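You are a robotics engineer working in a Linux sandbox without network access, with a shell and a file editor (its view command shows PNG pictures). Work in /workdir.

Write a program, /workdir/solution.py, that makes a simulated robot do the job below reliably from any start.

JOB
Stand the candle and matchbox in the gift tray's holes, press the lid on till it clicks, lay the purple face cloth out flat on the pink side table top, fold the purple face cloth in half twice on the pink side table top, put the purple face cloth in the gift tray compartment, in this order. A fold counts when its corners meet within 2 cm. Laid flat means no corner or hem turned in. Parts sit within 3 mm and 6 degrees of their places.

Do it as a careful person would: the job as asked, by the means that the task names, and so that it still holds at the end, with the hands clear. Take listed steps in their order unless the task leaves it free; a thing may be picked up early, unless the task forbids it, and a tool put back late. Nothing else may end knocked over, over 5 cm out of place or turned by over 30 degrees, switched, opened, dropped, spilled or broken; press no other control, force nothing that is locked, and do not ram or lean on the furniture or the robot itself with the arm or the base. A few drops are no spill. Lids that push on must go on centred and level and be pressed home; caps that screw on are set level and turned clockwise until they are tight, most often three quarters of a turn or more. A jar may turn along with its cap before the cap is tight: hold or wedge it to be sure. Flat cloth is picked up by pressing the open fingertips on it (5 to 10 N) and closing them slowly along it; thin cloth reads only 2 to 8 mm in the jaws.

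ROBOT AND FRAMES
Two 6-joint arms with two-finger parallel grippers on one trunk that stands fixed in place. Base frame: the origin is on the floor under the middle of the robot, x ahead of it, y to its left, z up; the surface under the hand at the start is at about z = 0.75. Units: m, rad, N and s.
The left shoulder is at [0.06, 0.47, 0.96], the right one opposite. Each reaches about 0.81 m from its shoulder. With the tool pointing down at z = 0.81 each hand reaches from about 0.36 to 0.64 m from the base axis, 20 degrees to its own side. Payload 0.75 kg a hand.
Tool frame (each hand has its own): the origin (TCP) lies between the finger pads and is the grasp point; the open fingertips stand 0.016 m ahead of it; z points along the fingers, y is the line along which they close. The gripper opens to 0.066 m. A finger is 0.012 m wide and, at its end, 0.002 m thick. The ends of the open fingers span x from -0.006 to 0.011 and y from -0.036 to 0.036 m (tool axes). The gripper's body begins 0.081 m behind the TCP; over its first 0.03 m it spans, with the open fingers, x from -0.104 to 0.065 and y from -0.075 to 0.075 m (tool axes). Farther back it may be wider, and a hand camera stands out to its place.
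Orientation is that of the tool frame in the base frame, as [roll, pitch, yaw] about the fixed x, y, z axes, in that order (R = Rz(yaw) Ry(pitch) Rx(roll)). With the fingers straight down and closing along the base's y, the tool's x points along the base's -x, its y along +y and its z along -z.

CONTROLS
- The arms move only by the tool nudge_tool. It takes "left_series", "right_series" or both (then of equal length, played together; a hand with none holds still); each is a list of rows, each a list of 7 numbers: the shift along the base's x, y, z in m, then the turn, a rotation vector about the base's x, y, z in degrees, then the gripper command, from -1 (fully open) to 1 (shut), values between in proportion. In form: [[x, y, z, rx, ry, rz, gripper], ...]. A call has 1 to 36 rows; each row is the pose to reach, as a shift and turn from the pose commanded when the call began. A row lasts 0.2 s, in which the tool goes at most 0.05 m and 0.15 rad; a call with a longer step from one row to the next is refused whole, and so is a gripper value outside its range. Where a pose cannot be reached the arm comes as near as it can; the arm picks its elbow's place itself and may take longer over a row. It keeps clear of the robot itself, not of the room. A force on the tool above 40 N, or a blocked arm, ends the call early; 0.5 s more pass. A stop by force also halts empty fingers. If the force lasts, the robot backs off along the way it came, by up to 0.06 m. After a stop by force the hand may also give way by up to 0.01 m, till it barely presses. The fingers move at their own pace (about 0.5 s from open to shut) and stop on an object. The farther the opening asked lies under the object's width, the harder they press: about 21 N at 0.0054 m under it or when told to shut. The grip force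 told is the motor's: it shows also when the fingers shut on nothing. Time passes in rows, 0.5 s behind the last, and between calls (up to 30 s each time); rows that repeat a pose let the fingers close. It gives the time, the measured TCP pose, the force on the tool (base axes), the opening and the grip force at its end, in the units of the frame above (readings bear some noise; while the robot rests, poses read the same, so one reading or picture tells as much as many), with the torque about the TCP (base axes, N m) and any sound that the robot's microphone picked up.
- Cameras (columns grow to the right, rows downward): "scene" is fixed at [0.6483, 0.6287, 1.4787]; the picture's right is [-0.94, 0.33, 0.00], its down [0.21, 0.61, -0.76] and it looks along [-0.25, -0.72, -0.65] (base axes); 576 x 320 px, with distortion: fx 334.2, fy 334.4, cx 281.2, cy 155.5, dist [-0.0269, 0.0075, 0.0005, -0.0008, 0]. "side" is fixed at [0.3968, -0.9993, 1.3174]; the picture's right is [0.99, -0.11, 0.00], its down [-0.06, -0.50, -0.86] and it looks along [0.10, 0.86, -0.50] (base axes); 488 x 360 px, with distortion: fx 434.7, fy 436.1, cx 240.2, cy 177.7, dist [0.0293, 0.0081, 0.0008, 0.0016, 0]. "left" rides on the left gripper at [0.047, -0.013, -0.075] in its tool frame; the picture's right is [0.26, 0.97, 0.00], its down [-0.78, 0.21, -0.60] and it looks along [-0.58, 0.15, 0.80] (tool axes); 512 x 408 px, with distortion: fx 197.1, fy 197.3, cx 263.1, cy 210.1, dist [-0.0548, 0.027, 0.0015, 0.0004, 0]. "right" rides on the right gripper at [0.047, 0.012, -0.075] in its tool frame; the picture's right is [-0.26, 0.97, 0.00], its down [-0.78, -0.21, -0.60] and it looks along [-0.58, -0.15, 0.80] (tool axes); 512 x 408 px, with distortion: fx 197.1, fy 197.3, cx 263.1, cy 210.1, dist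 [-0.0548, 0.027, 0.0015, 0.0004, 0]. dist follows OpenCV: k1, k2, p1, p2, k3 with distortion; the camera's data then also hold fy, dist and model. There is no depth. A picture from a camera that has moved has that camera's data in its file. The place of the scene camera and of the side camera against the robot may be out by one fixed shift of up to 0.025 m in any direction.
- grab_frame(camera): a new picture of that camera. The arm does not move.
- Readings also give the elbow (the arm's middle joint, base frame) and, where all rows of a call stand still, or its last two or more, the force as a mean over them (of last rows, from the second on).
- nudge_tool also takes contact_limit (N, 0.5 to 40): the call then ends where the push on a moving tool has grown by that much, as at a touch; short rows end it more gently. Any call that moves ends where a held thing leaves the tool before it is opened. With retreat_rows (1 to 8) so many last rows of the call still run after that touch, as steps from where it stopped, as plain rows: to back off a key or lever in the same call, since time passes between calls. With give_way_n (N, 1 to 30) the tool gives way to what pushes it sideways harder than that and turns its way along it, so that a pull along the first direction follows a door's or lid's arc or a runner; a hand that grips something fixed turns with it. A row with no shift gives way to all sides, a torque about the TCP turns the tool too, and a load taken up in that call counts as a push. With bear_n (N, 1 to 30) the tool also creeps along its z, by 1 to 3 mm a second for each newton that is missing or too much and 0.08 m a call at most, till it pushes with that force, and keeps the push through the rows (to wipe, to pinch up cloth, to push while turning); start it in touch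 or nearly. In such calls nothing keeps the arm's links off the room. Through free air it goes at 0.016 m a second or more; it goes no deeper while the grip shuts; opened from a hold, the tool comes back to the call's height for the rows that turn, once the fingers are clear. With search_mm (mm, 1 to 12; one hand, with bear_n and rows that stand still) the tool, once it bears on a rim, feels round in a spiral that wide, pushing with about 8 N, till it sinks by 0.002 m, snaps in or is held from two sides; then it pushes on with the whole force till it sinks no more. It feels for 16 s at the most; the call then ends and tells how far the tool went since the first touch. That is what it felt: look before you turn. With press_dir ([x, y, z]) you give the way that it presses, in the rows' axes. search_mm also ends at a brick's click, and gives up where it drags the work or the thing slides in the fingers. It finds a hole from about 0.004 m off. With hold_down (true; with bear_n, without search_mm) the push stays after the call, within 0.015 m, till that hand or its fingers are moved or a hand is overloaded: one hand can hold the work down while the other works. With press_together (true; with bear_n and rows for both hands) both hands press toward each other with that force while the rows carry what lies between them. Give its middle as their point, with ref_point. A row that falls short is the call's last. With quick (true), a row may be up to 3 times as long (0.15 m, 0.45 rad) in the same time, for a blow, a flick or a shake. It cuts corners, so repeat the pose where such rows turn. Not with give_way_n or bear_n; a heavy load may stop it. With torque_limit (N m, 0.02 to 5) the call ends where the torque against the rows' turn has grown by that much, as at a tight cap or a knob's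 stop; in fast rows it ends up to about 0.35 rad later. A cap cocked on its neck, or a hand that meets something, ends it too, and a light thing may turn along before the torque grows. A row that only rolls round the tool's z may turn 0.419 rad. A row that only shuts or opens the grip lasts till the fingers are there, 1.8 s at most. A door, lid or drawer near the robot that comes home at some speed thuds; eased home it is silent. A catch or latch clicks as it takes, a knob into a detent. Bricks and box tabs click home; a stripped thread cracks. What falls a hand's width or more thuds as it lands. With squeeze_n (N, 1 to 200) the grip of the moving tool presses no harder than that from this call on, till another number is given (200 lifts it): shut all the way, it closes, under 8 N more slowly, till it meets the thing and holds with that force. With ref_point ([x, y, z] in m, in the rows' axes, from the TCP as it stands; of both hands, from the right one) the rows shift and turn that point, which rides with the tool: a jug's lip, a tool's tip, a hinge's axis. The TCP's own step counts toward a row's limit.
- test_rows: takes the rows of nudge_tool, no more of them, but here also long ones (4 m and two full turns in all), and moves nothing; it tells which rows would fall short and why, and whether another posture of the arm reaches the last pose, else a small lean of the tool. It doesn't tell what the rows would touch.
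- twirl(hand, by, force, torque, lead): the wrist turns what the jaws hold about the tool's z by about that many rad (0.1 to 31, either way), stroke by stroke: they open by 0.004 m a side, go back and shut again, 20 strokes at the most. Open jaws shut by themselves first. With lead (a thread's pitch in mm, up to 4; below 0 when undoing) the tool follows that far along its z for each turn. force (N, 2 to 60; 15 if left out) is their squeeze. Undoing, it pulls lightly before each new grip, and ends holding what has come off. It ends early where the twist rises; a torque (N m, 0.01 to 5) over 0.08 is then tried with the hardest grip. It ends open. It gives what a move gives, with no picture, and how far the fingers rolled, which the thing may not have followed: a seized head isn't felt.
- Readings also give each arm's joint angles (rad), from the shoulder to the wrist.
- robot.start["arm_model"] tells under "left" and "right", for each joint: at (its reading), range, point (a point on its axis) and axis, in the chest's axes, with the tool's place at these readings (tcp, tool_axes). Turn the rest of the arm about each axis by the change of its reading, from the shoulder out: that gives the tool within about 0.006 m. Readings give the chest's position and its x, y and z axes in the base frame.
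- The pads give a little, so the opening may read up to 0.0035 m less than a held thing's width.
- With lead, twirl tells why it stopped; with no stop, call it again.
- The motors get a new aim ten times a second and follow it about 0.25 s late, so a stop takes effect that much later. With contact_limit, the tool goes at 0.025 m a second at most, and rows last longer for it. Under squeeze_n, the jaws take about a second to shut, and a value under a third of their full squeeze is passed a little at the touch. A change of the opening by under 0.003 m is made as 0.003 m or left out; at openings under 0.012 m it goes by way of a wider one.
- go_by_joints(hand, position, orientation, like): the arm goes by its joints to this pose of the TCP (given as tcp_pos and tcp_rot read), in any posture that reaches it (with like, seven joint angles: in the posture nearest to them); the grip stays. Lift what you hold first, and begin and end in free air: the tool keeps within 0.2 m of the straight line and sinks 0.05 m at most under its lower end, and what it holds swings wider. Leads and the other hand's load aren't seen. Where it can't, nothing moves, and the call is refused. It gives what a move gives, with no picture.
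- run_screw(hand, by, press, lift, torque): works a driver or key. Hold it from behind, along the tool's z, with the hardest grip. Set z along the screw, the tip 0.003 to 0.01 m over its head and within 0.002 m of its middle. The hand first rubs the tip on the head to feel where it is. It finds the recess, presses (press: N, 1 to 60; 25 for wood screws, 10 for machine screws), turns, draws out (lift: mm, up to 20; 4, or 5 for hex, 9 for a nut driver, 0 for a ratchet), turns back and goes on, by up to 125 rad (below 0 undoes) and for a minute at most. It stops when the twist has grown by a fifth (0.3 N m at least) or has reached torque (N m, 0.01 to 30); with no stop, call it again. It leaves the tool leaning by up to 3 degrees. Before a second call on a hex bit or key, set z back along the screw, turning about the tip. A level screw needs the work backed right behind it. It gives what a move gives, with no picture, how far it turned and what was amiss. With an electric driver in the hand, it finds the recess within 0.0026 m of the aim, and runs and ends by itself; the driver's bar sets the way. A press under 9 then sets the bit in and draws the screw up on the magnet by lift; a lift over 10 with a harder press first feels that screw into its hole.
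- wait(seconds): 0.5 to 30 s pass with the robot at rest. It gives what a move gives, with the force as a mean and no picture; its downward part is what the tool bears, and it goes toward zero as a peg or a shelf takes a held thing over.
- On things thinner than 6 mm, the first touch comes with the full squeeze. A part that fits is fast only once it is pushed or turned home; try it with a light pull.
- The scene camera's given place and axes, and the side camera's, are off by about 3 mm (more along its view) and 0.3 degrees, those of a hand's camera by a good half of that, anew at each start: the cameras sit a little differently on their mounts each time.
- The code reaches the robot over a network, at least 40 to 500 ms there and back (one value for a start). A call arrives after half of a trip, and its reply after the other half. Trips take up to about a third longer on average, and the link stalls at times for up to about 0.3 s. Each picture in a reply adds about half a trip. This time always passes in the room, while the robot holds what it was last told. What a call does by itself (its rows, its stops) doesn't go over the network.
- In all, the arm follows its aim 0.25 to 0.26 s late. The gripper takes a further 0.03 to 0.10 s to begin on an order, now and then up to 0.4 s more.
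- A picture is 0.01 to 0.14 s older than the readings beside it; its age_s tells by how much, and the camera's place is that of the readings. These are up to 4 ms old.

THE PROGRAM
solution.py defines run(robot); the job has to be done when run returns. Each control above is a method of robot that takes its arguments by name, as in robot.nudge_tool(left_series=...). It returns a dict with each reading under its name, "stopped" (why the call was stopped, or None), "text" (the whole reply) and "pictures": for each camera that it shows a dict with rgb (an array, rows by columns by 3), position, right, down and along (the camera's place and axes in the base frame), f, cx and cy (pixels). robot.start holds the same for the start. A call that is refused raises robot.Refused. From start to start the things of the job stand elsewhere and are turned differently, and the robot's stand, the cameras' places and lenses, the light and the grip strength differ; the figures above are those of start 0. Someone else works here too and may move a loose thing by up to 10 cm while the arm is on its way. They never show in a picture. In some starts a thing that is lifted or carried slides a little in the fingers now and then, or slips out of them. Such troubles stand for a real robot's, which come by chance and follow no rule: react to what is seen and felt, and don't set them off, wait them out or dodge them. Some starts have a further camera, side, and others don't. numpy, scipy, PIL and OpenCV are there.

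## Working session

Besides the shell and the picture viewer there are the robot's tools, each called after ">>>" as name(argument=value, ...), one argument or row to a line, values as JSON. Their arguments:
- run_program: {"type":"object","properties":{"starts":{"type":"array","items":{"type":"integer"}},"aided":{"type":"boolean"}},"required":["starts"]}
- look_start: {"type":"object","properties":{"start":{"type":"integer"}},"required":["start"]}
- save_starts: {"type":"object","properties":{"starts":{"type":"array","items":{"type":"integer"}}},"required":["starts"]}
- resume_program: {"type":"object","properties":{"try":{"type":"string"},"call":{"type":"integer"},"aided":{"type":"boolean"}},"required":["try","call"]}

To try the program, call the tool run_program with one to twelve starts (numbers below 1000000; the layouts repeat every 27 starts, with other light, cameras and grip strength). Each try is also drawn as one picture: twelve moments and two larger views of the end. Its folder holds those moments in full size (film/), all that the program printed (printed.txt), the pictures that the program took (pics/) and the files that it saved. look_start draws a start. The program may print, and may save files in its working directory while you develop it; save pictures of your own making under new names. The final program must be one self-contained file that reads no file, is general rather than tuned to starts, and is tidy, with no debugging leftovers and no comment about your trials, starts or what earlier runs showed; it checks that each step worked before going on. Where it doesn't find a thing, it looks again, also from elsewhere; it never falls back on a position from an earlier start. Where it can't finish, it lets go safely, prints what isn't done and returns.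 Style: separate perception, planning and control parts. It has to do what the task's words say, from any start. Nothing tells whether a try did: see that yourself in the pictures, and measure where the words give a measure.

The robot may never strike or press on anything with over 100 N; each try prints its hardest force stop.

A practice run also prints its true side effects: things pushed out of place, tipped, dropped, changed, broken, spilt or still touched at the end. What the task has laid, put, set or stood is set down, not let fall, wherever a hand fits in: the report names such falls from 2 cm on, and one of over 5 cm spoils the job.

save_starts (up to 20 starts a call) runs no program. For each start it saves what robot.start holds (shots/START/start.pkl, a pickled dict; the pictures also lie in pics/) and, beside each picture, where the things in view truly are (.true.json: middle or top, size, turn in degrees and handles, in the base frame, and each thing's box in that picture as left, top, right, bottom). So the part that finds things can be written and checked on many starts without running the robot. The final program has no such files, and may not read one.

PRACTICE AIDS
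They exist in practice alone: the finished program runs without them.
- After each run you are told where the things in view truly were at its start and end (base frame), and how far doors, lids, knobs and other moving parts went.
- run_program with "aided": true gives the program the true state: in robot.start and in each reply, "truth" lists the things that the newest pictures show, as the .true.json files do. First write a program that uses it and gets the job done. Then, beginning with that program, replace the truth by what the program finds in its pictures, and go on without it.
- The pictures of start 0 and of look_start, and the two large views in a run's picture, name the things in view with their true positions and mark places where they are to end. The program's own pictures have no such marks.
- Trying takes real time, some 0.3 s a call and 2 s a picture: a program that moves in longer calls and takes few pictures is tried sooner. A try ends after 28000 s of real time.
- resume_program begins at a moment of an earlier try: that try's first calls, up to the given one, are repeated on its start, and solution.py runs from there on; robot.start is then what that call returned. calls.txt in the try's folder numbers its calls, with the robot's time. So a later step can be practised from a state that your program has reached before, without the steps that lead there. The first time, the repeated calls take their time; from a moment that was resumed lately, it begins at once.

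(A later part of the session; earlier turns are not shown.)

```bash
cd /workdir; cat dev/src/42_part_plan.py dev/src/50_run.py dev/src/40_start.py
```

```text
@dataclass
class Fit:
    """Where a part goes in the tray: past a rim and down to a seat. The fingers take it depth below its top."""

    showing: Solid
    place: np.ndarray
    rim: float
    seat: float
    depth: float


CANDLE_TOP = TRAY_FLOOR + CANDLE.size[2]
FITS = {CANDLE: Fit(CANDLE.sunk(TRAY_HEIGHT - TRAY_FLOOR), ROUND_HOLE, TRAY_HEIGHT, TRAY_FLOOR, 0.023),
        MATCHBOX: Fit(MATCHBOX.sunk(TRAY_HEIGHT - TRAY_FLOOR), SLOT, TRAY_HEIGHT, TRAY_FLOOR, 0.012),
        LID: Fit(LID, ROUND_HOLE, CANDLE_TOP, CANDLE_TOP - 0.012, 0.010)}


class PartWork:
    """Finds the candle, the matchbox and the lid, and fits them with the right hand."""

    SIDE = "right"
    LEANS = (-0.72, 0.92)
    PECKS = 8

    def __init__(self, hands):
        self.hands, self.world = hands, hands.world
        self.poses, self.seated, self.cloth = {}, set(), np.zeros((0, 3))
        self.held, self.lid_top = None, UP

    # ---- Looking

    def look_round(self, spot):
        """Look at a spot, and note the loose things that stand there. Returns the view and the parts in it."""
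        view = self.hands.look_at(self.SIDE, spot, 0.37)
        seen = {solid: Sighting(view, solid, self.world).search() for solid in FITS if solid not in self.seated}
        seen = {solid: pose for solid, pose in seen.items() if pose is not None}
        self.poses.update(seen)
        self.cloth = max(self.cloth, cloth_points(view, self.world), key=len)
        return view, seen

    def take_stock(self):
        self.hands.travel({"left": self.hands.rest("left")})
        for spot in lookouts(self.world)[:2]:
            self.look_round(spot)

    def inspect(self, solid, view, standing):
        """The pose of a part that may have fallen: spotted in a view, and then made out from close by."""
        others = [(other, pose) for other, pose in self.poses.items() if other is not solid]
        for rough in (Sighting(view, solid, self.world, others).search_fallen(), standing):
            if rough is not None:
                close = self.hands.look_at(self.SIDE, rough[:3, 3], 0.18, 0.2)
                pose = Sighting(close, solid, self.world, others).search_fallen([rough[:3, 3]])
                if pose is not None:
                    return pose
        return None

    def find(self, solid, wary):
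        """Where a part is. Unless wary, it is taken to stand if it seems to."""
        last = [at_height(self.poses[solid][:3, 3])] if solid in self.poses else []
        for wary, spot in product((wary, True), last + lookouts(self.world)):
            view, seen = self.look_round(spot)
            pose = self.inspect(solid, view, seen.get(solid)) if wary else seen.get(solid)
            if pose is not None:
                return upside_down(pose) if solid is LID and pose[:3, 2] @ self.lid_top < -0.5 else pose
        raise Unfinished(f"the {solid.name} was not found")

    def sight(self, solid, pose):
        """A close look at a part that is thought to be at a pose."""
        view = self.hands.look(self.SIDE, lambda view: grown(solid.silhouette(view, pose), 4))
        view.hidden &= ~shrunk(solid.silhouette(view, pose), 4) | view.dark
        return Sighting(view, solid, self.world)

    def check_hold(self, solid):
        """Measure anew how the part sits in the jaws. Tells whether it is still there."""
        if self.hands.holds(self.SIDE):
            sighting = self.sight(solid, self.world.tool(self.SIDE) @ self.held)
            tool = self.world.tool(self.SIDE)
            self.held = invert(tool) @ sighting.in_jaws(tool @ self.held, tool)
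        return self.hands.holds(self.SIDE)

    def obstacles(self, but):
        """Points on the tops of the things on the table, all but one part."""
        corners = rectangle(TRAY_HALF)
        wall = np.concatenate([np.linspace(a, b, 50) for a, b in zip(corners, np.roll(corners, 1, axis=0))])
        parts = [carry(pose, solid.corners) for solid, pose in self.poses.items() if solid is not but]
        return np.concatenate([carry(self.world.tray, np.c_[wall, np.full(len(wall), TRAY_HEIGHT)]), self.cloth] + parts)

    # ---- Picking up

    def strain(self, hand, gap, obstacles):
        """How awkward a pose of the hand is, by its lean, its roll and its nearness to things."""
        nearby = (hand, shifted(hand, UP * 0.03), backed(hand, 0.04))
        if not all(self.hands.reaches(self.SIDE, pose) for pose in nearby) or self.hands.may_flip(self.SIDE, hand):
            return np.inf
        points = np.r_[hand_points(hand, gap), hand_points(backed(hand, 0.08), gap)[-10:]]
        roll = wrap(yaw_of(hand) - self.world.linkage[self.SIDE].azimuth(hand[:3, 3]))
        crowding = max(0, 0.014 - room_over(points, obstacles)) / 0.007
        sinking = max(0, np.max(TABLE_Z + self.world.floor(points) + 0.003 - points[:, 2])) / 0.002
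        return abs(lean_of(hand)) + 0.1 * abs(roll) + crowding ** 2 + sinking ** 2 + 3 * self.world.is_cluttered(points).any()

    def jaw_lines(self, solid, pose):
        """The lines along which the jaws may close on a part, each with the gap for it and a handicap."""
        across = np.r_[heading(self.world.linkage[self.SIDE].azimuth(pose[:3, 3]) + np.pi / 2), 0]
        if not solid.is_round:
            lines = [(pose[:3, 1], solid.size[1] + 0.016, 0.0), (pose[:3, 0], FULL_OPENING, 0.6)]
        elif abs(pose[2, 2]) > 0.98:
            lines = [(turn(UP * roll) @ across, FULL_OPENING, 0.0) for roll in np.radians(np.arange(-89, 90, 14.8))]
        else:
            lines = [(unit(np.cross(UP, pose[:3, 2])), FULL_OPENING, 0.0)]
        return [(line * np.copysign(1, line @ across), gap, handicap + 2 * abs(line[2]))
                for line, gap, handicap in lines if abs(line[2]) < 0.75]

    def plan_grasp(self, solid, pose):
        """The hand's pose and the gap of its jaws that take a part with the least strain.

        One that has fallen is taken by its middle, with a lean from which the hand can stand it up.
        """
        depth, obstacles, grasps = FITS[solid].depth, self.obstacles(solid), []
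        pad, pasts, least = pose[:3, 3], (0.008, 0.003, -0.003), self.LEANS[0]
        if stands(pose):
            pad, pasts, least = pad + UP * (solid.size[2] - depth) / 2, (depth / 2,), 0
        for (line, gap, handicap), lean, past in product(self.jaw_lines(solid, pose), np.arange(least, self.LEANS[1], 0.03), pasts):
            rotation = closing_along(line, lean)
            hand = tip_pose(pad + rotation[:, 2] * past, rotation)
            righted = lean_of(invert(pose) @ hand)
            handicap += 3 * abs(righted - np.clip(righted, *self.LEANS)) + 60 * (pasts[0] - past)
            grasps.append((handicap + self.strain(hand, gap, obstacles), hand, gap))
        cost, hand, gap = min(grasps, key=lambda grasp: grasp[0])
        if cost == np.inf:
            raise Unfinished(f"the {solid.name} is out of reach")
        return hand, gap

    def back_off(self, distance=0.07):
        self.hands.follow({self.SIDE: [backed(self.world.tool(self.SIDE), distance)]}, 0.015)

    def pick_up(self, solid, pose, sure_of_top=False):
        """Take a part, looking on the way whether it is still where it was. Tells whether it is held."""
        hands, side = self.hands, self.SIDE
        grasp, hands.gap[side] = self.plan_grasp(solid, pose)
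        clear, self.poses[solid] = FITS[solid].depth + (0.012 if stands(pose) else 0.025), pose
        for back, reach in ((0.09, 0.025), (clear, 0.012), (0.0, 0.005)):
            if back > clear:
                hands.travel({side: hands.within_reach(side, backed(grasp, back))})
            else:
                hands.settle({side: backed(grasp, clear)}, 0.002)
                hands.settle({side: backed(grasp, back)}, 0.003, 1)
            sighting = self.sight(solid, pose)
            if not stands(pose) and not sure_of_top and sighting.seems_reversed(pose):
                self.back_off()
                return self.pick_up(solid, upside_down(pose), True)
            seen = sighting.track(pose, reach, 0.45 if stands(pose) else 0.25)
            if seen is None and (stands(pose) or back > clear):
                self.back_off()
                return False
            if seen is not None:
                grasp, pose = (seen @ invert(pose)) @ grasp, seen
                self.poses[solid] = pose
        hands.settle({side: grasp}, 0.003, 2)
        width = solid.size[1] if hands.gap[side] < solid.size[0] else solid.size[0]
        hands.grip([side], 0, 3)
        if abs(self.world.opening[side] + 0.001 - width) > 0.004:
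            self.release(max(width, self.world.opening[side]))
            return False
        seen = self.sight(solid, pose).track(pose, 0.005)
        self.held = invert(self.world.tool(side)) @ (pose if seen is None else seen)
        return True

    def release(self, width):
        self.hands.grip([self.SIDE], min(FULL_OPENING, width + 0.016), 3)
        self.back_off()

    # ---- Putting in

    def aligned(self, solid):
        """The rotation in which the held part goes in, with the least roll of the hand."""
        tool = self.world.tool(self.SIDE)
        yaw = self.world.linkage[self.SIDE].azimuth(self.world.in_tray(FITS[solid].place))
        yaw = bearing((tool @ self.held)[:, 0]) + yaw - yaw_of(tool)
        return turn(UP * (yaw if solid.is_round else yaw + wrap(bearing(self.world.tray[:, 1]) - yaw, np.pi)))

    def carry_over(self, solid, goal):
        """Bring the held part to a pose, no higher than the things on its way need."""
        pose, obstacles = self.world.tool(self.SIDE) @ self.held, self.obstacles(solid)
        way = np.linspace(pose[:2, 3], goal[:2, 3], 40)
        passed = np.linalg.norm(obstacles[:, None, :2] - way, axis=2).min(axis=1) < 0.055
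        rise = obstacles[passed, 2].max(initial=TABLE_Z + TRAY_HEIGHT) + 0.012 - solid.lowest(pose)
        height = self.world.tip(self.SIDE)[2] - TABLE_Z + rise
        return self.hands.travel({self.SIDE: goal @ invert(self.held)}, height, 0.02)

    def foot(self, solid):
        return solid.lowest(self.world.tool(self.SIDE) @ self.held) - TABLE_Z

    def put_in(self, solid):
        """Line the held part up over its place and lower it; if it meets the rim, lift it and aim anew.

        Tells whether it went in. A lid that never does is taken to be upside down.
        """
        hands, side, fit = self.hands, self.SIDE, FITS[solid]

        def goal(height, offset=np.zeros(2)):
            return solid.resting(self.world.in_tray(fit.place + offset), self.aligned(solid), height)

        def hand_at(height, offset):
            return goal(height, offset) @ invert(self.held)

        for peck in range(self.PECKS):
            offset = 0.0006 * peck ** 0.7 * heading(2.4 * peck)
            for _ in range(3):
                if hands.holds(side) and hands.miss(side, hand_at(fit.rim + 0.006, offset)) > 0.015:
                    self.carry_over(solid, goal(fit.rim + 0.014))
                    self.check_hold(solid)
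            if hands.holds(side):
                hands.settle({side: hand_at(fit.rim + 0.006, offset)}, 0.001)
            if not self.check_hold(solid):
                return False
            hands.settle({side: hand_at(fit.rim + 0.003, offset)}, 0.0008, 6)
            hands.follow({side: [hand_at(fit.rim - 0.006, offset)]}, 0.003)
            aimed = self.held
            if self.foot(solid) < fit.rim - 0.002 and self.world.upthrust[side] < 5.5 + 0.5 * peck:
                hands.shift([side], UP * min(0, fit.seat - self.foot(solid)), 0.004)
                hands.press([side], 5)
                if self.is_home(solid):
                    return True
            hands.shift([side], UP * (fit.rim + 0.007 - self.foot(solid)), 0.006)
            if not self.check_hold(solid) or not solid.is_round and tilt_of(invert(aimed) @ self.held) > 0.1:
                return False
        if solid is LID:
            self.held = upside_down(self.held)
        return False

    def is_home(self, solid):
        """Whether the held part is so far in that it will come to rest on its seat."""
        fit = FITS[solid]
        self.check_hold(fit.showing)
        return self.foot(solid) < fit.seat + 0.42 * (fit.rim - fit.seat)

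    def roomy_spots(self, solid):
        """Places on the bare table to put a part down, each with a handicap for want of room or of easy reach."""
        grid = np.array(list(product(np.arange(-0.18, 0.12, 0.03), np.arange(-0.53, -0.1, 0.03), [0])))
        spots, obstacles = carry(self.world.table, grid), self.obstacles(solid)
        room = np.linalg.norm(spots[:, None, :2] - obstacles[:, :2], axis=2).min(axis=1) * (self.world.floor(spots) == 0)
        away = np.linalg.norm(spots[:, :2] - self.world.linkage[self.SIDE].shoulder[:2], axis=1)
        handicaps = 6 * np.abs(away - 0.37) + 20 * np.maximum(0, 0.1 - room)
        return [(spots[k], handicaps[k]) for k in np.argsort(handicaps)[:40]]

    def set_aside(self, solid):
        """Stand the held part on the bare table. If the hand cannot turn it that far, it lays it there, side on."""
        hands, side, obstacles, places = self.hands, self.SIDE, self.obstacles(solid), []
        lean, rolls = lean_of(invert(self.held)), (-90, -45, 0, 45, 90)
        while abs(lean - np.clip(lean, *self.LEANS)) > 0.3:
            lean, rolls = lean - np.sign(lean) * np.pi / 2, (-90, 90)
        for (spot, handicap), roll in product(self.roomy_spots(solid), np.radians(rolls)):
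            line = np.r_[heading(self.world.linkage[side].azimuth(spot) + roll + np.pi / 2), 0]
            pose = solid.resting(spot, closing_along(line, np.clip(lean, *self.LEANS)) @ self.held[:3, :3], 0.005)
            places.append((handicap + self.strain(pose @ invert(self.held), solid.size[0], obstacles), pose))
        pose = min(places, key=lambda place: place[0])[1]
        aloft = hands.posture(side, at_height(self.world.tip(side), 0.1), upright(yaw_of(self.world.tool(side))))
        for goal in (aloft, shifted(pose, UP * 0.015) @ invert(self.held)):
            if hands.holds(side):
                hands.travel({side: goal}, 0.1, 0.02)
        if self.check_hold(solid):
            hands.settle({side: pose @ invert(self.held)}, 0.002)
            hands.press([side], 4)

    def let_go(self, solid):
        """Open the jaws, and note where the part was last held."""
        self.poses[solid], holds = self.world.tool(self.SIDE) @ self.held, self.hands.holds(self.SIDE)
        if solid is LID:
            self.lid_top = self.poses[LID][:3, 2] if holds else UP
        self.release(self.world.opening[self.SIDE] if holds else FULL_OPENING)

    def home(self, solid):
        fit = FITS[solid]
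        return solid.resting(self.world.in_tray(fit.place), self.world.tray[:3, :3] @ turn(UP * np.pi / 2), fit.seat)

    def is_seated(self, solid):
        """Whether the part is seen in its place, from one of two points of view."""
        if np.linalg.norm(self.poses[solid][:2, 3] - self.home(solid)[:2, 3]) > 0.05:
            return False
        for distance, lean in ((0.22, 0.3), (0.17, 0.1)):
            view = self.hands.look_at(self.SIDE, self.home(solid)[:3, 3], distance, lean)
            pose = Sighting(view, FITS[solid].showing, self.world).track(self.home(solid), 0.004, 0.2)
            if pose is not None and np.linalg.norm(pose[:3, 3] - self.home(solid)[:3, 3]) < 0.0035:
                return True
        return False

    def fit(self, solid):
        """Put a part in its place, and see that it is there. One that has fallen over is first stood up."""
        self.hands.heard = ""
        for attempt in range(12):
            pose = self.find(solid, attempt > 0)
            if not self.pick_up(solid, pose):
                continue
            if not (stands(pose) and self.put_in(solid)) and self.hands.holds(self.SIDE):
                self.set_aside(solid)
            self.let_go(solid)
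            if self.is_seated(solid):
                self.seated.add(solid)
                self.poses[solid] = self.home(solid)
                self.world.hole_level = CANDLE_TOP
                return
        raise Unfinished(f"the {solid.name} is not in its place")

    def press_lid(self):
        """Press the shut fingers on the middle of the lid, harder each time, until it clicks."""
        hands, side = self.hands, self.SIDE
        hands.grip([side], 0)
        for force in (18, 25, 32, 36):
            if "snap" in hands.heard:
                return
            top = hands.posture(side, self.world.in_tray(ROUND_HOLE, CANDLE_TOP + 0.006))
            hands.settle({side: shifted(top, UP * 0.02)})
            self.sight(LID, self.poses[LID])
            hands.settle({side: hands.posture(side, self.world.in_tray(ROUND_HOLE, CANDLE_TOP + 0.006))})
            hands.press([side], force, 2.0)
            self.back_off(0.04)
        if "snap" not in hands.heard:
            raise Unfinished("the lid did not click")
def withdraw(hands):
    """Set down whatever is held, and take the hands clear of the work."""
    for side in SIDES:
        if hands.holds(side):
            hands.follow({side: [shifted(hands.world.tool(side), UP * (TABLE_Z - hands.world.tip(side)[2]))]}, contact_limit=8)
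            hands.grip([side], FULL_OPENING, 3)
    hands.travel({side: hands.rest(side) for side in SIDES}, 0.15)


def run(robot):
    hands = Hands(robot, World(robot.start))
    parts, cloth = PartWork(hands), ClothWork(hands)
    steps = [("find the tray", lambda: get_bearings(hands)),
             ("look over the table", parts.take_stock),
             ("stand the candle in its hole", lambda: parts.fit(CANDLE)),
             ("stand the matchbox in its slot", lambda: parts.fit(MATCHBOX)),
             ("put the lid on", lambda: parts.fit(LID)),
             ("press the lid home", parts.press_lid),
             ("lay the cloth out and fold it twice", cloth.fold),
             ("put the cloth in the compartment", cloth.stow)]
    for done, (_, step) in enumerate(steps):
        try:
            step()
        except (Unfinished, robot.Refused) as trouble:
            print(f"Stopped: {trouble}. Not done: {'; '.join(name for name, _ in steps[done:])}.")
            break
    withdraw(hands)
# ======================================================================================
# Planning
# ======================================================================================

def get_bearings(hands):
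    """Find the table and the tray, and calibrate both arms by them."""
    world, pictures = hands.world, hands.robot.start["pictures"]
    for attempt in range(4):
        first = [world.hand_view(side, pictures[side]) for side in SIDES]
        views = [View(pictures["scene"])] + first
        if world.find_table(views) and world.find_tray(views):
            hands.travel({"left": hands.viewpoint("left", world.in_tray([0, 0.12]), 0.33),
                          "right": hands.viewpoint("right", world.in_tray([0, -0.2]), 0.4)})
            second = [world.hand_view(side, hands.picture(side)) for side in SIDES]
            if world.calibrate(first + second):
                for view in second:
                    world.register([view])
                if world.orient_tray(second[1]):
                    return
        hands.travel({side: hands.posture(side, at_height([0.35 + 0.04 * attempt, sign * (0.4 - 0.06 * attempt)], 0.3))
                      for side, sign in zip(SIDES, (1, -1))}, 0.2)
        pictures = {camera: hands.picture(camera) for camera in ("scene",) + SIDES}
    raise Unfinished("the tray was not found")


def lookouts(world):
    """Points to look at, one after another, so as to see all of the table that the right hand works on."""
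    spots = [(-0.1, -0.36), (0.07, -0.13), (0.09, -0.42), (-0.1, -0.1), (-0.15, -0.5), (0.0, 0.1)]
    return list(carry(world.table, np.c_[spots, np.zeros(len(spots))]))
```

```bash
cd /workdir; cat dev/src/30_control.py dev/src/10_base.py
```

```text
# ======================================================================================
# Control
# ======================================================================================

def in_steps(tracks, shift, angle):
    """Lists of poses, filled in alike so that no step is longer than a shift or an angle."""
    filled = [track[:1] for track in tracks]
    for legs in zip(*(zip(track, track[1:]) for track in tracks)):
        twists = np.array([twist_between(*leg) for leg in legs])
        count = int((np.linalg.norm(twists.reshape(-1, 2, 3), axis=2) / [shift, angle]).max()) + 1
        for poses, (start, _), twist in zip(filled, legs, twists):
            poses += [twisted(start, twist * (k + 1) / count) for k in range(count)]
    return filled


class Hands:
    """Moves the arms to corrected poses, takes pictures and keeps the world up to date."""

    LONGEST = 0.59
    FRICTION = np.array([3.5, 12, 8, 2, 3, 4.5]) / 1000

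    def __init__(self, robot, world):
        self.robot, self.world, self.heard = robot, world, ""
        self.gap = {side: FULL_OPENING for side in SIDES}
        self.lag = {side: np.zeros(6) for side in SIDES}

    def posture(self, side, tip, rotation=None, spare=np.zeros(3)):
        """A pose with the fingertips at tip, leaning away from a rotation no more than the arm's reach needs.

        From there the hand can go on by the shift spare.
        """
        azimuth = self.world.linkage[side].azimuth(tip)
        rotation = upright(azimuth) if rotation is None else rotation
        for lean in np.arange(0, 0.91, 0.02):
            pose = tip_pose(tip, leaning(rotation, lean, azimuth))
            if self.reaches(side, pose) and self.reaches(side, shifted(pose, spare)):
                break
        return pose

    def reaches(self, side, pose):
        return self.world.linkage[side].stretch(pose) < self.LONGEST

    def may_flip(self, side, pose):
        """Whether a pose has the wrist so straight, or bent so far back, that it would flip over on the way."""
        twist, bend = self.world.linkage[side].inverse(pose, self.world.angles[side])[3:5]
        return abs(bend) < 0.35 or bend * np.cos(twist) < -0.1

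    def _nudge(self, series, **options):
        reply = self.robot.nudge_tool(**{side + "_series": rows for side, rows in series.items()}, **options)
        self.world.take_readings(reply)
        self.heard += str(reply.get("heard", ""))
        if reply["stopped"] or "bear_n" in options:
            self.lag.update({side: np.zeros(6) for side in series})
        return reply

    def _row(self, side, twist=np.zeros(6)):
        grip = np.clip(1 - 2 * self.gap[side] / FULL_OPENING, -1, 1)
        return [float(value) for value in np.r_[twist[:3], np.degrees(twist[3:]), grip]]

    def _aims(self, side, poses):
        """What to command for each pose: its reading, led by the lag that friction gives each joint."""
        linkage, lag = self.world.linkage[side], self.lag[side]
        angles = last = linkage.inverse(poses[0], self.world.angles[side])
        aims = []
        for pose in poses:
            reading, angles = self.world.reading_for(side, pose, angles)
            moved = np.abs(angles - last) > 0.001
            lag, last = np.where(moved, np.sign(angles - last) * self.FRICTION, lag), np.where(moved, angles, last)
            aims.append(twisted(reading, linkage.forward(angles)[1] @ lag))
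        self.lag[side] = lag
        return aims

    def follow(self, paths, pace=0.035, **options):
        """Take the hands together through their lists of poses. Tells whether nothing stopped them."""
        sides = list(paths)
        tracks = in_steps([[self.world.tool(side)] + list(paths[side]) for side in sides], pace, 0.12)
        aims = in_steps([self._aims(side, track[:23]) for side, track in zip(sides, tracks)], 0.049, 0.147)
        series = {side: [self._row(side, twist_between(track[0], pose)) for pose in track[1:37]]
                  for side, track in zip(sides, aims)}
        if self._nudge(series, **options)["stopped"]:
            return False
        return len(tracks[0]) <= 23 or self.follow({side: track[23:] for side, track in zip(sides, tracks)}, pace, **options)

    def miss(self, side, pose):
        """How far the hand is from a pose, with a turn counted as the shift it makes 4 cm away."""
        twist = twist_between(self.world.tool(side), pose)
        return np.hypot(np.linalg.norm(twist[:3]), 0.04 * np.linalg.norm(twist[3:]))

    def settle(self, goals, within=0.0015, tries=3):
        """Move to poses, and correct for what the soft joints fall short."""
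        for attempt in range(tries):
            paths = {side: [pose] for side, pose in goals.items() if self.miss(side, pose) > within + 0.0002 * attempt}
            if not paths or not self.follow(paths, 0.02):
                break

    def route(self, side, goal, height):
        """Poses that lead up to a height over the table, across, and down to a goal."""
        linkage, now = self.world.linkage[side], self.world.tool(side)
        ends = [shifted(pose, UP * max(0, TABLE_Z + height - carry(pose, FINGERTIP)[2])) for pose in (now, goal)]
        tips = [carry(pose, FINGERTIP) for pose in ends]
        rolls = [wrap(yaw_of(pose) - linkage.azimuth(tip)) for pose, tip in zip(ends, tips)]
        middle = np.mean(tips, axis=0)
        halfway = frame(turn(UP * (np.mean(rolls) - rolls[0] + linkage.azimuth(middle) - linkage.azimuth(tips[0])))
                        @ now[:3, :3], np.mean(ends, axis=0)[:3, 3])
        way = ends[:1] + [halfway] * int(abs(rolls[1] - rolls[0]) > 2) + ends[1:]
        return [self.within_reach(side, pose) for pose in way] + [goal]

    def within_reach(self, side, pose):
        linkage = self.world.linkage[side]
        excess = max(0, linkage.stretch(pose) - self.LONGEST - 0.005)
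        return shifted(pose, -1.1 * excess * np.r_[heading(linkage.azimuth(pose[:3, 3])), 0])

    def travel(self, goals, height=0.11, pace=0.04):
        routes = {side: self.route(side, goal, height) for side, goal in goals.items()}
        longest = max(map(len, routes.values()))
        return self.follow({side: way[:1] * (longest - len(way)) + way for side, way in routes.items()}, pace)

    def swing(self, side, pose, angles):
        """Go by the joints to a pose in free air, in the posture nearest to some angles. Tells whether it went."""
        reading, angles = self.world.reading_for(side, pose, angles)
        orientation = Rotation.from_matrix(reading[:3, :3]).as_euler("xyz")
        try:
            reply = self.robot.go_by_joints(hand=side, position=reading[:3, 3].tolist(),
                                            orientation=orientation.tolist(), like=np.insert(angles, 2, 0).tolist())
        except self.robot.Refused:
            return False
        self.world.take_readings(reply)
        self.lag[side] = np.zeros(6)
        return not reply["stopped"]

    def shift(self, sides, shift, pace=0.02):
        return self.follow({side: [self.within_reach(side, shifted(self.world.tool(side), shift))] for side in sides}, pace)

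    def grip(self, sides, gap, rows=1, drift=None, **options):
        """Bring the jaws to a gap, in as many equal steps as rows, while each hand drifts by a twist."""
        series, start = {side: [] for side in sides}, dict(self.gap)
        for share in np.linspace(0, 1, rows + 1)[1:]:
            for side in sides:
                self.gap[side] = start[side] + share * (gap - start[side])
                series[side].append(self._row(side, share * (drift[side] if drift else np.zeros(6))))
        return self._nudge(series, **options)

    def press(self, sides, force, seconds=1.0, **options):
        """Creep straight down and bear on what is there."""
        series = {side: [self._row(side)] * int(np.ceil(seconds / 0.2)) for side in sides}
        return self._nudge(series, bear_n=force, press_dir=[0, 0, -1], **options)

    def touch(self, poses, force):
        """Come down gently to poses just over a surface, and bear on it."""
        self.follow({side: [shifted(pose, UP * rise) for rise in (0.025, 0.012, 0)] for side, pose in poses.items()}, 0.012)
        self.press(list(poses), force, 0.8)

    def slide_jaws(self, still, gap, force, scoop=0.0):
        """Shut or open the jaws while they bear down, so that the finger that lies a given way stays put.

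        The hand may turn by the angle scoop meanwhile, which keeps the other finger low.
        """
        drift = {side: np.r_[way * (0.6 * (self.gap[side] - gap) - 0.03 * scoop), scoop * np.cross(way, UP)]
                 for side, way in still.items()}
        self.grip(list(still), gap, 4, drift, bear_n=force, press_dir=[0, 0, -1])
        self.grip(list(still), gap)

    def drag(self, side, twist, force):
        """Shift and turn a hand while it bears down."""
        count = int(np.linalg.norm(twist * [1, 1, 1, 0.2, 0.2, 0.2]) / 0.012) + 2
        rows = [self._row(side, share * twist) for share in np.linspace(0, 1, count)[1:]]
        self._nudge({side: rows}, bear_n=force, press_dir=[0, 0, -1])

    def rest(self, side, height=0.2):
        """A pose out of the other hand's way."""
        across = 0.42 if side == "left" else -0.15
        return self.posture(side, carry(self.world.table, [0.1 - TABLE_HALF[0], across, height]))

    def holds(self, side):
        return self.world.opening[side] > self.gap[side] + 0.0012

    def viewpoint(self, side, target, distance, lean=0.0):
        """A hand pose whose camera has a point in the clear part of its picture."""
        mount = self.world.mount[side]
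        spot = carry(mount, distance * unit(np.array([0.0, -0.55, 1.0])))
        yaw = self.world.linkage[side].azimuth(target)
        for lean in np.arange(lean, 1.0, 0.04):
            rotation = hand_pose(target, yaw, lean)[:3, :3]
            pose = frame(rotation, target - rotation @ spot)
            if self.reaches(side, pose):
                break
        return pose

    def picture(self, camera):
        return self.robot.grab_frame(camera=camera)["pictures"][camera]

    def look(self, side, covered=None):
        """Take a picture with a hand's camera and calibrate the arm by it, but for what is covered in it."""
        view = self.world.hand_view(side, self.picture(side))
        if covered:
            view.covered = covered(view)
        self.world.register([view])
        if view.tray_match < 0.25:
            self.world.refind_tray(view, View(self.picture("scene")))
        return view

    def look_at(self, side, target, distance, lean=0.0):
        self.travel({side: self.viewpoint(side, target, distance, lean)})
        return self.look(side)

"""Pack a gift tray with two arms: candle, matchbox, lid, then a flattened and folded face cloth.

The file has four parts: geometry, perception, control and planning. The motors' readings are a
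few degrees out, so every hand picture is also used to calibrate its arm against the edges of the
table and the tray. Planning and control work in these corrected poses (4 x 4 matrices, base frame).
"""
from copy import copy
from dataclasses import dataclass
from functools import cache
from itertools import product

import cv2
import numpy as np
from scipy.ndimage import gaussian_filter1d, map_coordinates, maximum_filter1d
from scipy.spatial.distance import pdist
from scipy.spatial.transform import Rotation

# Sizes of the things, in metres. The tray's frame has its y towards the compartment.
TABLE_Z = 0.75
TABLE_HALF = np.array([0.2605, 0.61])
TRAY_HALF = np.array([0.102, 0.141])
TRAY_HEIGHT = 0.0243
TRAY_FLOOR = 0.005
ROUND_HOLE, HOLE_RADIUS = np.array([0.0421, -0.0986]), 0.029
SLOT, SLOT_HALF = np.array([-0.0561, -0.0987]), np.array([0.0085, 0.0275])
COMPARTMENT, COMPARTMENT_HALF = np.array([0.0, 0.039]), 0.095
CLOTH_SIDE = 0.27
CLOTH_THICKNESS = 0.004

# What the hands keep clear of: the front and the height of the robot's platform, and the parts
# of the table, in its frame, from an x and a y on, that hold other things up to a height.
PLATFORM = (0.205, 0.135)
CLUTTER = [(0.135, 0.075, 0.11), (0.09, 0.29, 0.13), (-0.3, 0.52, 0.06), (0.25, -1.0, 1.0)]

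# The gripper, in its tool frame. A finger's outline is given for zero opening: both corners of
# its tip and a point on each of the two edges that lead back from them. The body's is one half.
FULL_OPENING = 0.066
FINGERTIP = np.array([0.003, 0.0, 0.016])
FINGER_END = np.array([[-0.004, 0.0, 0.015], [0.009, 0.0, 0.017]])
FINGER_OUTLINE = np.array([[8.25, 0.62, 17.96], [-0.64, -0.5, 14.93],
                           [18.75, 18.47, -29.87], [-17.28, 4.18, -30.08]]) / 1000
HAND_BODY = np.array([[0.065, 0.02], [0.02, 0.075], [-0.02, 0.075], [-0.055, 0.03], [-0.104, 0.02]])
SIDES = ("left", "right")
UP = np.array([0.0, 0.0, 1.0])


class Unfinished(Exception):
    """A step cannot be completed."""


# ======================================================================================
# Geometry
# ======================================================================================

def unit(vector):
    return vector / (np.linalg.norm(vector, axis=-1, keepdims=True) + 1e-12)


def heading(angle):
    return np.array([np.cos(angle), np.sin(angle)])


def bearing(vector):
    return np.arctan2(vector[1], vector[0])


def left_of(vector):
    return unit(np.array([-vector[1], vector[0]]))


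def crossing(point, direction, other_point, other_direction):
    share = np.linalg.lstsq(np.c_[direction, -other_direction], other_point - point, rcond=None)[0][0]
    return point + share * direction


def wrap(angle, period=2 * np.pi):
    return (angle + period / 2) % period - period / 2


def at_height(xy, height=0.0):
    """Points of the plan, raised to a height over the table."""
    xy = np.asarray(xy, float)[..., :2]
    return np.concatenate([xy, np.full(xy.shape[:-1] + (1,), TABLE_Z + height)], axis=-1)


def turn(rotvec):
    return cv2.Rodrigues(np.asarray(rotvec, float))[0]


def rotvec_of(matrix):
    return Rotation.from_matrix(matrix[:3, :3]).as_rotvec()


def frame(rotation=np.eye(3), origin=(0, 0, 0)):
    pose = np.eye(4)
    pose[:3, :3], pose[:3, 3] = rotation, origin
    return pose


def invert(pose):
    return frame(pose[:3, :3].T, -pose[:3, :3].T @ pose[:3, 3])


def carry(pose, points):
    return np.asarray(points) @ pose[:3, :3].T + pose[:3, 3]


def shifted(pose, shift):
    return frame(pose[:3, :3], pose[:3, 3] + shift)


def twisted(pose, twist):
    """The pose shifted by twist[:3] and turned about its own origin by twist[3:]."""
    return frame(turn(twist[3:]) @ pose[:3, :3], pose[:3, 3] + twist[:3])


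def twist_between(start, end):
    return np.r_[end[:3, 3] - start[:3, 3], rotvec_of(end[:3, :3] @ start[:3, :3].T)]


def on_table(x, y, yaw):
    return frame(turn(UP * yaw), (x, y, TABLE_Z))


def rectangle(half):
    return np.array([[-1, -1], [1, -1], [1, 1], [-1, 1]]) * np.asarray(half, float)


def upright(yaw):
    """A hand's rotation with the fingers straight down. Its camera looks along the yaw, its jaws close across it."""
    return turn(UP * yaw) @ np.diag([-1.0, 1.0, -1.0])


def leaning(rotation, lean, towards):
    """A hand's rotation with the fingers swung towards a bearing."""
    return turn(np.r_[heading(towards - np.pi / 2), 0] * lean) @ rotation


def tip_pose(tip, rotation):
    return frame(rotation, np.asarray(tip) - rotation @ FINGERTIP)


def hand_pose(tip, yaw, lean=0.0, towards=None):
    return tip_pose(tip, leaning(upright(yaw), lean, yaw if towards is None else towards))


def tilt_of(pose):
    return np.arccos(np.clip(pose[2, 2], -1, 1))


def stands(pose):
    return tilt_of(pose) < 0.22


def upside_down(pose):
    return pose @ np.diag([1.0, -1.0, -1.0, 1.0])


def backed(pose, distance):
    """A hand's pose drawn back along its fingers."""
    return shifted(pose, -distance * pose[:3, 2])


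def yaw_of(pose):
    return bearing([pose[1, 1], -pose[0, 1]])


def lean_of(pose):
    """How far a hand's fingers are swung towards where its camera looks."""
    return np.arctan2(-pose[2, 0], -pose[2, 2])


def closing_along(line, lean):
    """A hand's rotation with its jaws closing along a line, and its fingers swung about that from the steepest way."""
    down = unit(line * line[2] - UP)
    return turn(-line * lean) @ np.c_[np.cross(line, down), line, down]


def hand_points(pose, gap):
    """Points that outline a hand's fingers and body."""
    finger = np.concatenate(np.linspace(FINGER_OUTLINE[:2], FINGER_OUTLINE[2:], 5)) + [0, gap / 2, 0]
    half = np.concatenate([finger] + [np.c_[HAND_BODY, np.full(len(HAND_BODY), z)] for z in (-0.081, -0.12)])
    return carry(pose, np.r_[half, half * [1, -1, 1]])


def distance_between(poses, gap=0.0):
    """The room that is left between the two hands."""
    left, right = (hand_points(poses[side], gap) for side in SIDES)
    return np.linalg.norm(left[:, None] - right, axis=2).min()


def room_over(points, tops):
    """The least distance between points and things that reach from the table up to their tops."""
    offsets = points[:, None] - tops
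    return np.linalg.norm(np.maximum(offsets, [-np.inf, -np.inf, 0]), axis=2).min()


class Linkage:
    """Kinematics of one arm."""

    def __init__(self, model, chest):
        self.real = np.any(model["axis"], axis=1)
        self.zero = np.array(model["at"])[self.real]
        self.limits = np.array(model["range"])[self.real]
        self.axes = unit(np.array(model["axis"])[self.real]) @ chest[:3, :3].T
        self.points = carry(chest, np.array(model["point"])[self.real])
        axes = Rotation.from_matrix(np.transpose(model["tool_axes"])).as_matrix()
        self.tool = chest @ frame(axes, model["tcp"])
        self.shoulder = self.points[1]

    def forward(self, angles):
        """Tool pose, its Jacobian and the joints' places."""
        pose, axes, points = np.eye(4), [], []
        for axis, point, angle in zip(self.axes, self.points, angles - self.zero):
            axes.append(pose[:3, :3] @ axis)
            points.append(carry(pose, point))
            rotation = turn(axis * angle)
            pose = pose @ frame(rotation, point - rotation @ point)
        pose, axes, points = pose @ self.tool, np.array(axes), np.array(points)
        return pose, np.r_[np.cross(axes, pose[:3, 3] - points).T, axes.T], points

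    def inverse(self, pose, angles):
        """Joint angles for a pose, found from nearby ones."""
        for _ in range(25):
            now, jacobian, _ = self.forward(angles)
            error = twist_between(now, pose)
            if np.linalg.norm(error) < 2e-4:
                break
            step = np.linalg.solve(jacobian.T @ jacobian + 2e-4 * np.eye(6), jacobian.T @ error)
            angles = np.clip(angles + step / max(1, np.abs(step).max() / 0.5), *self.limits.T)
        return angles

    def stretch(self, pose):
        """Distance from the shoulder to the wrist that a tool pose needs."""
        wrist = carry(pose @ invert(self.tool), self.points[4])
        return np.linalg.norm(wrist - self.shoulder)

    def azimuth(self, point):
        return bearing(np.asarray(point)[:2] - self.shoulder[:2])
```

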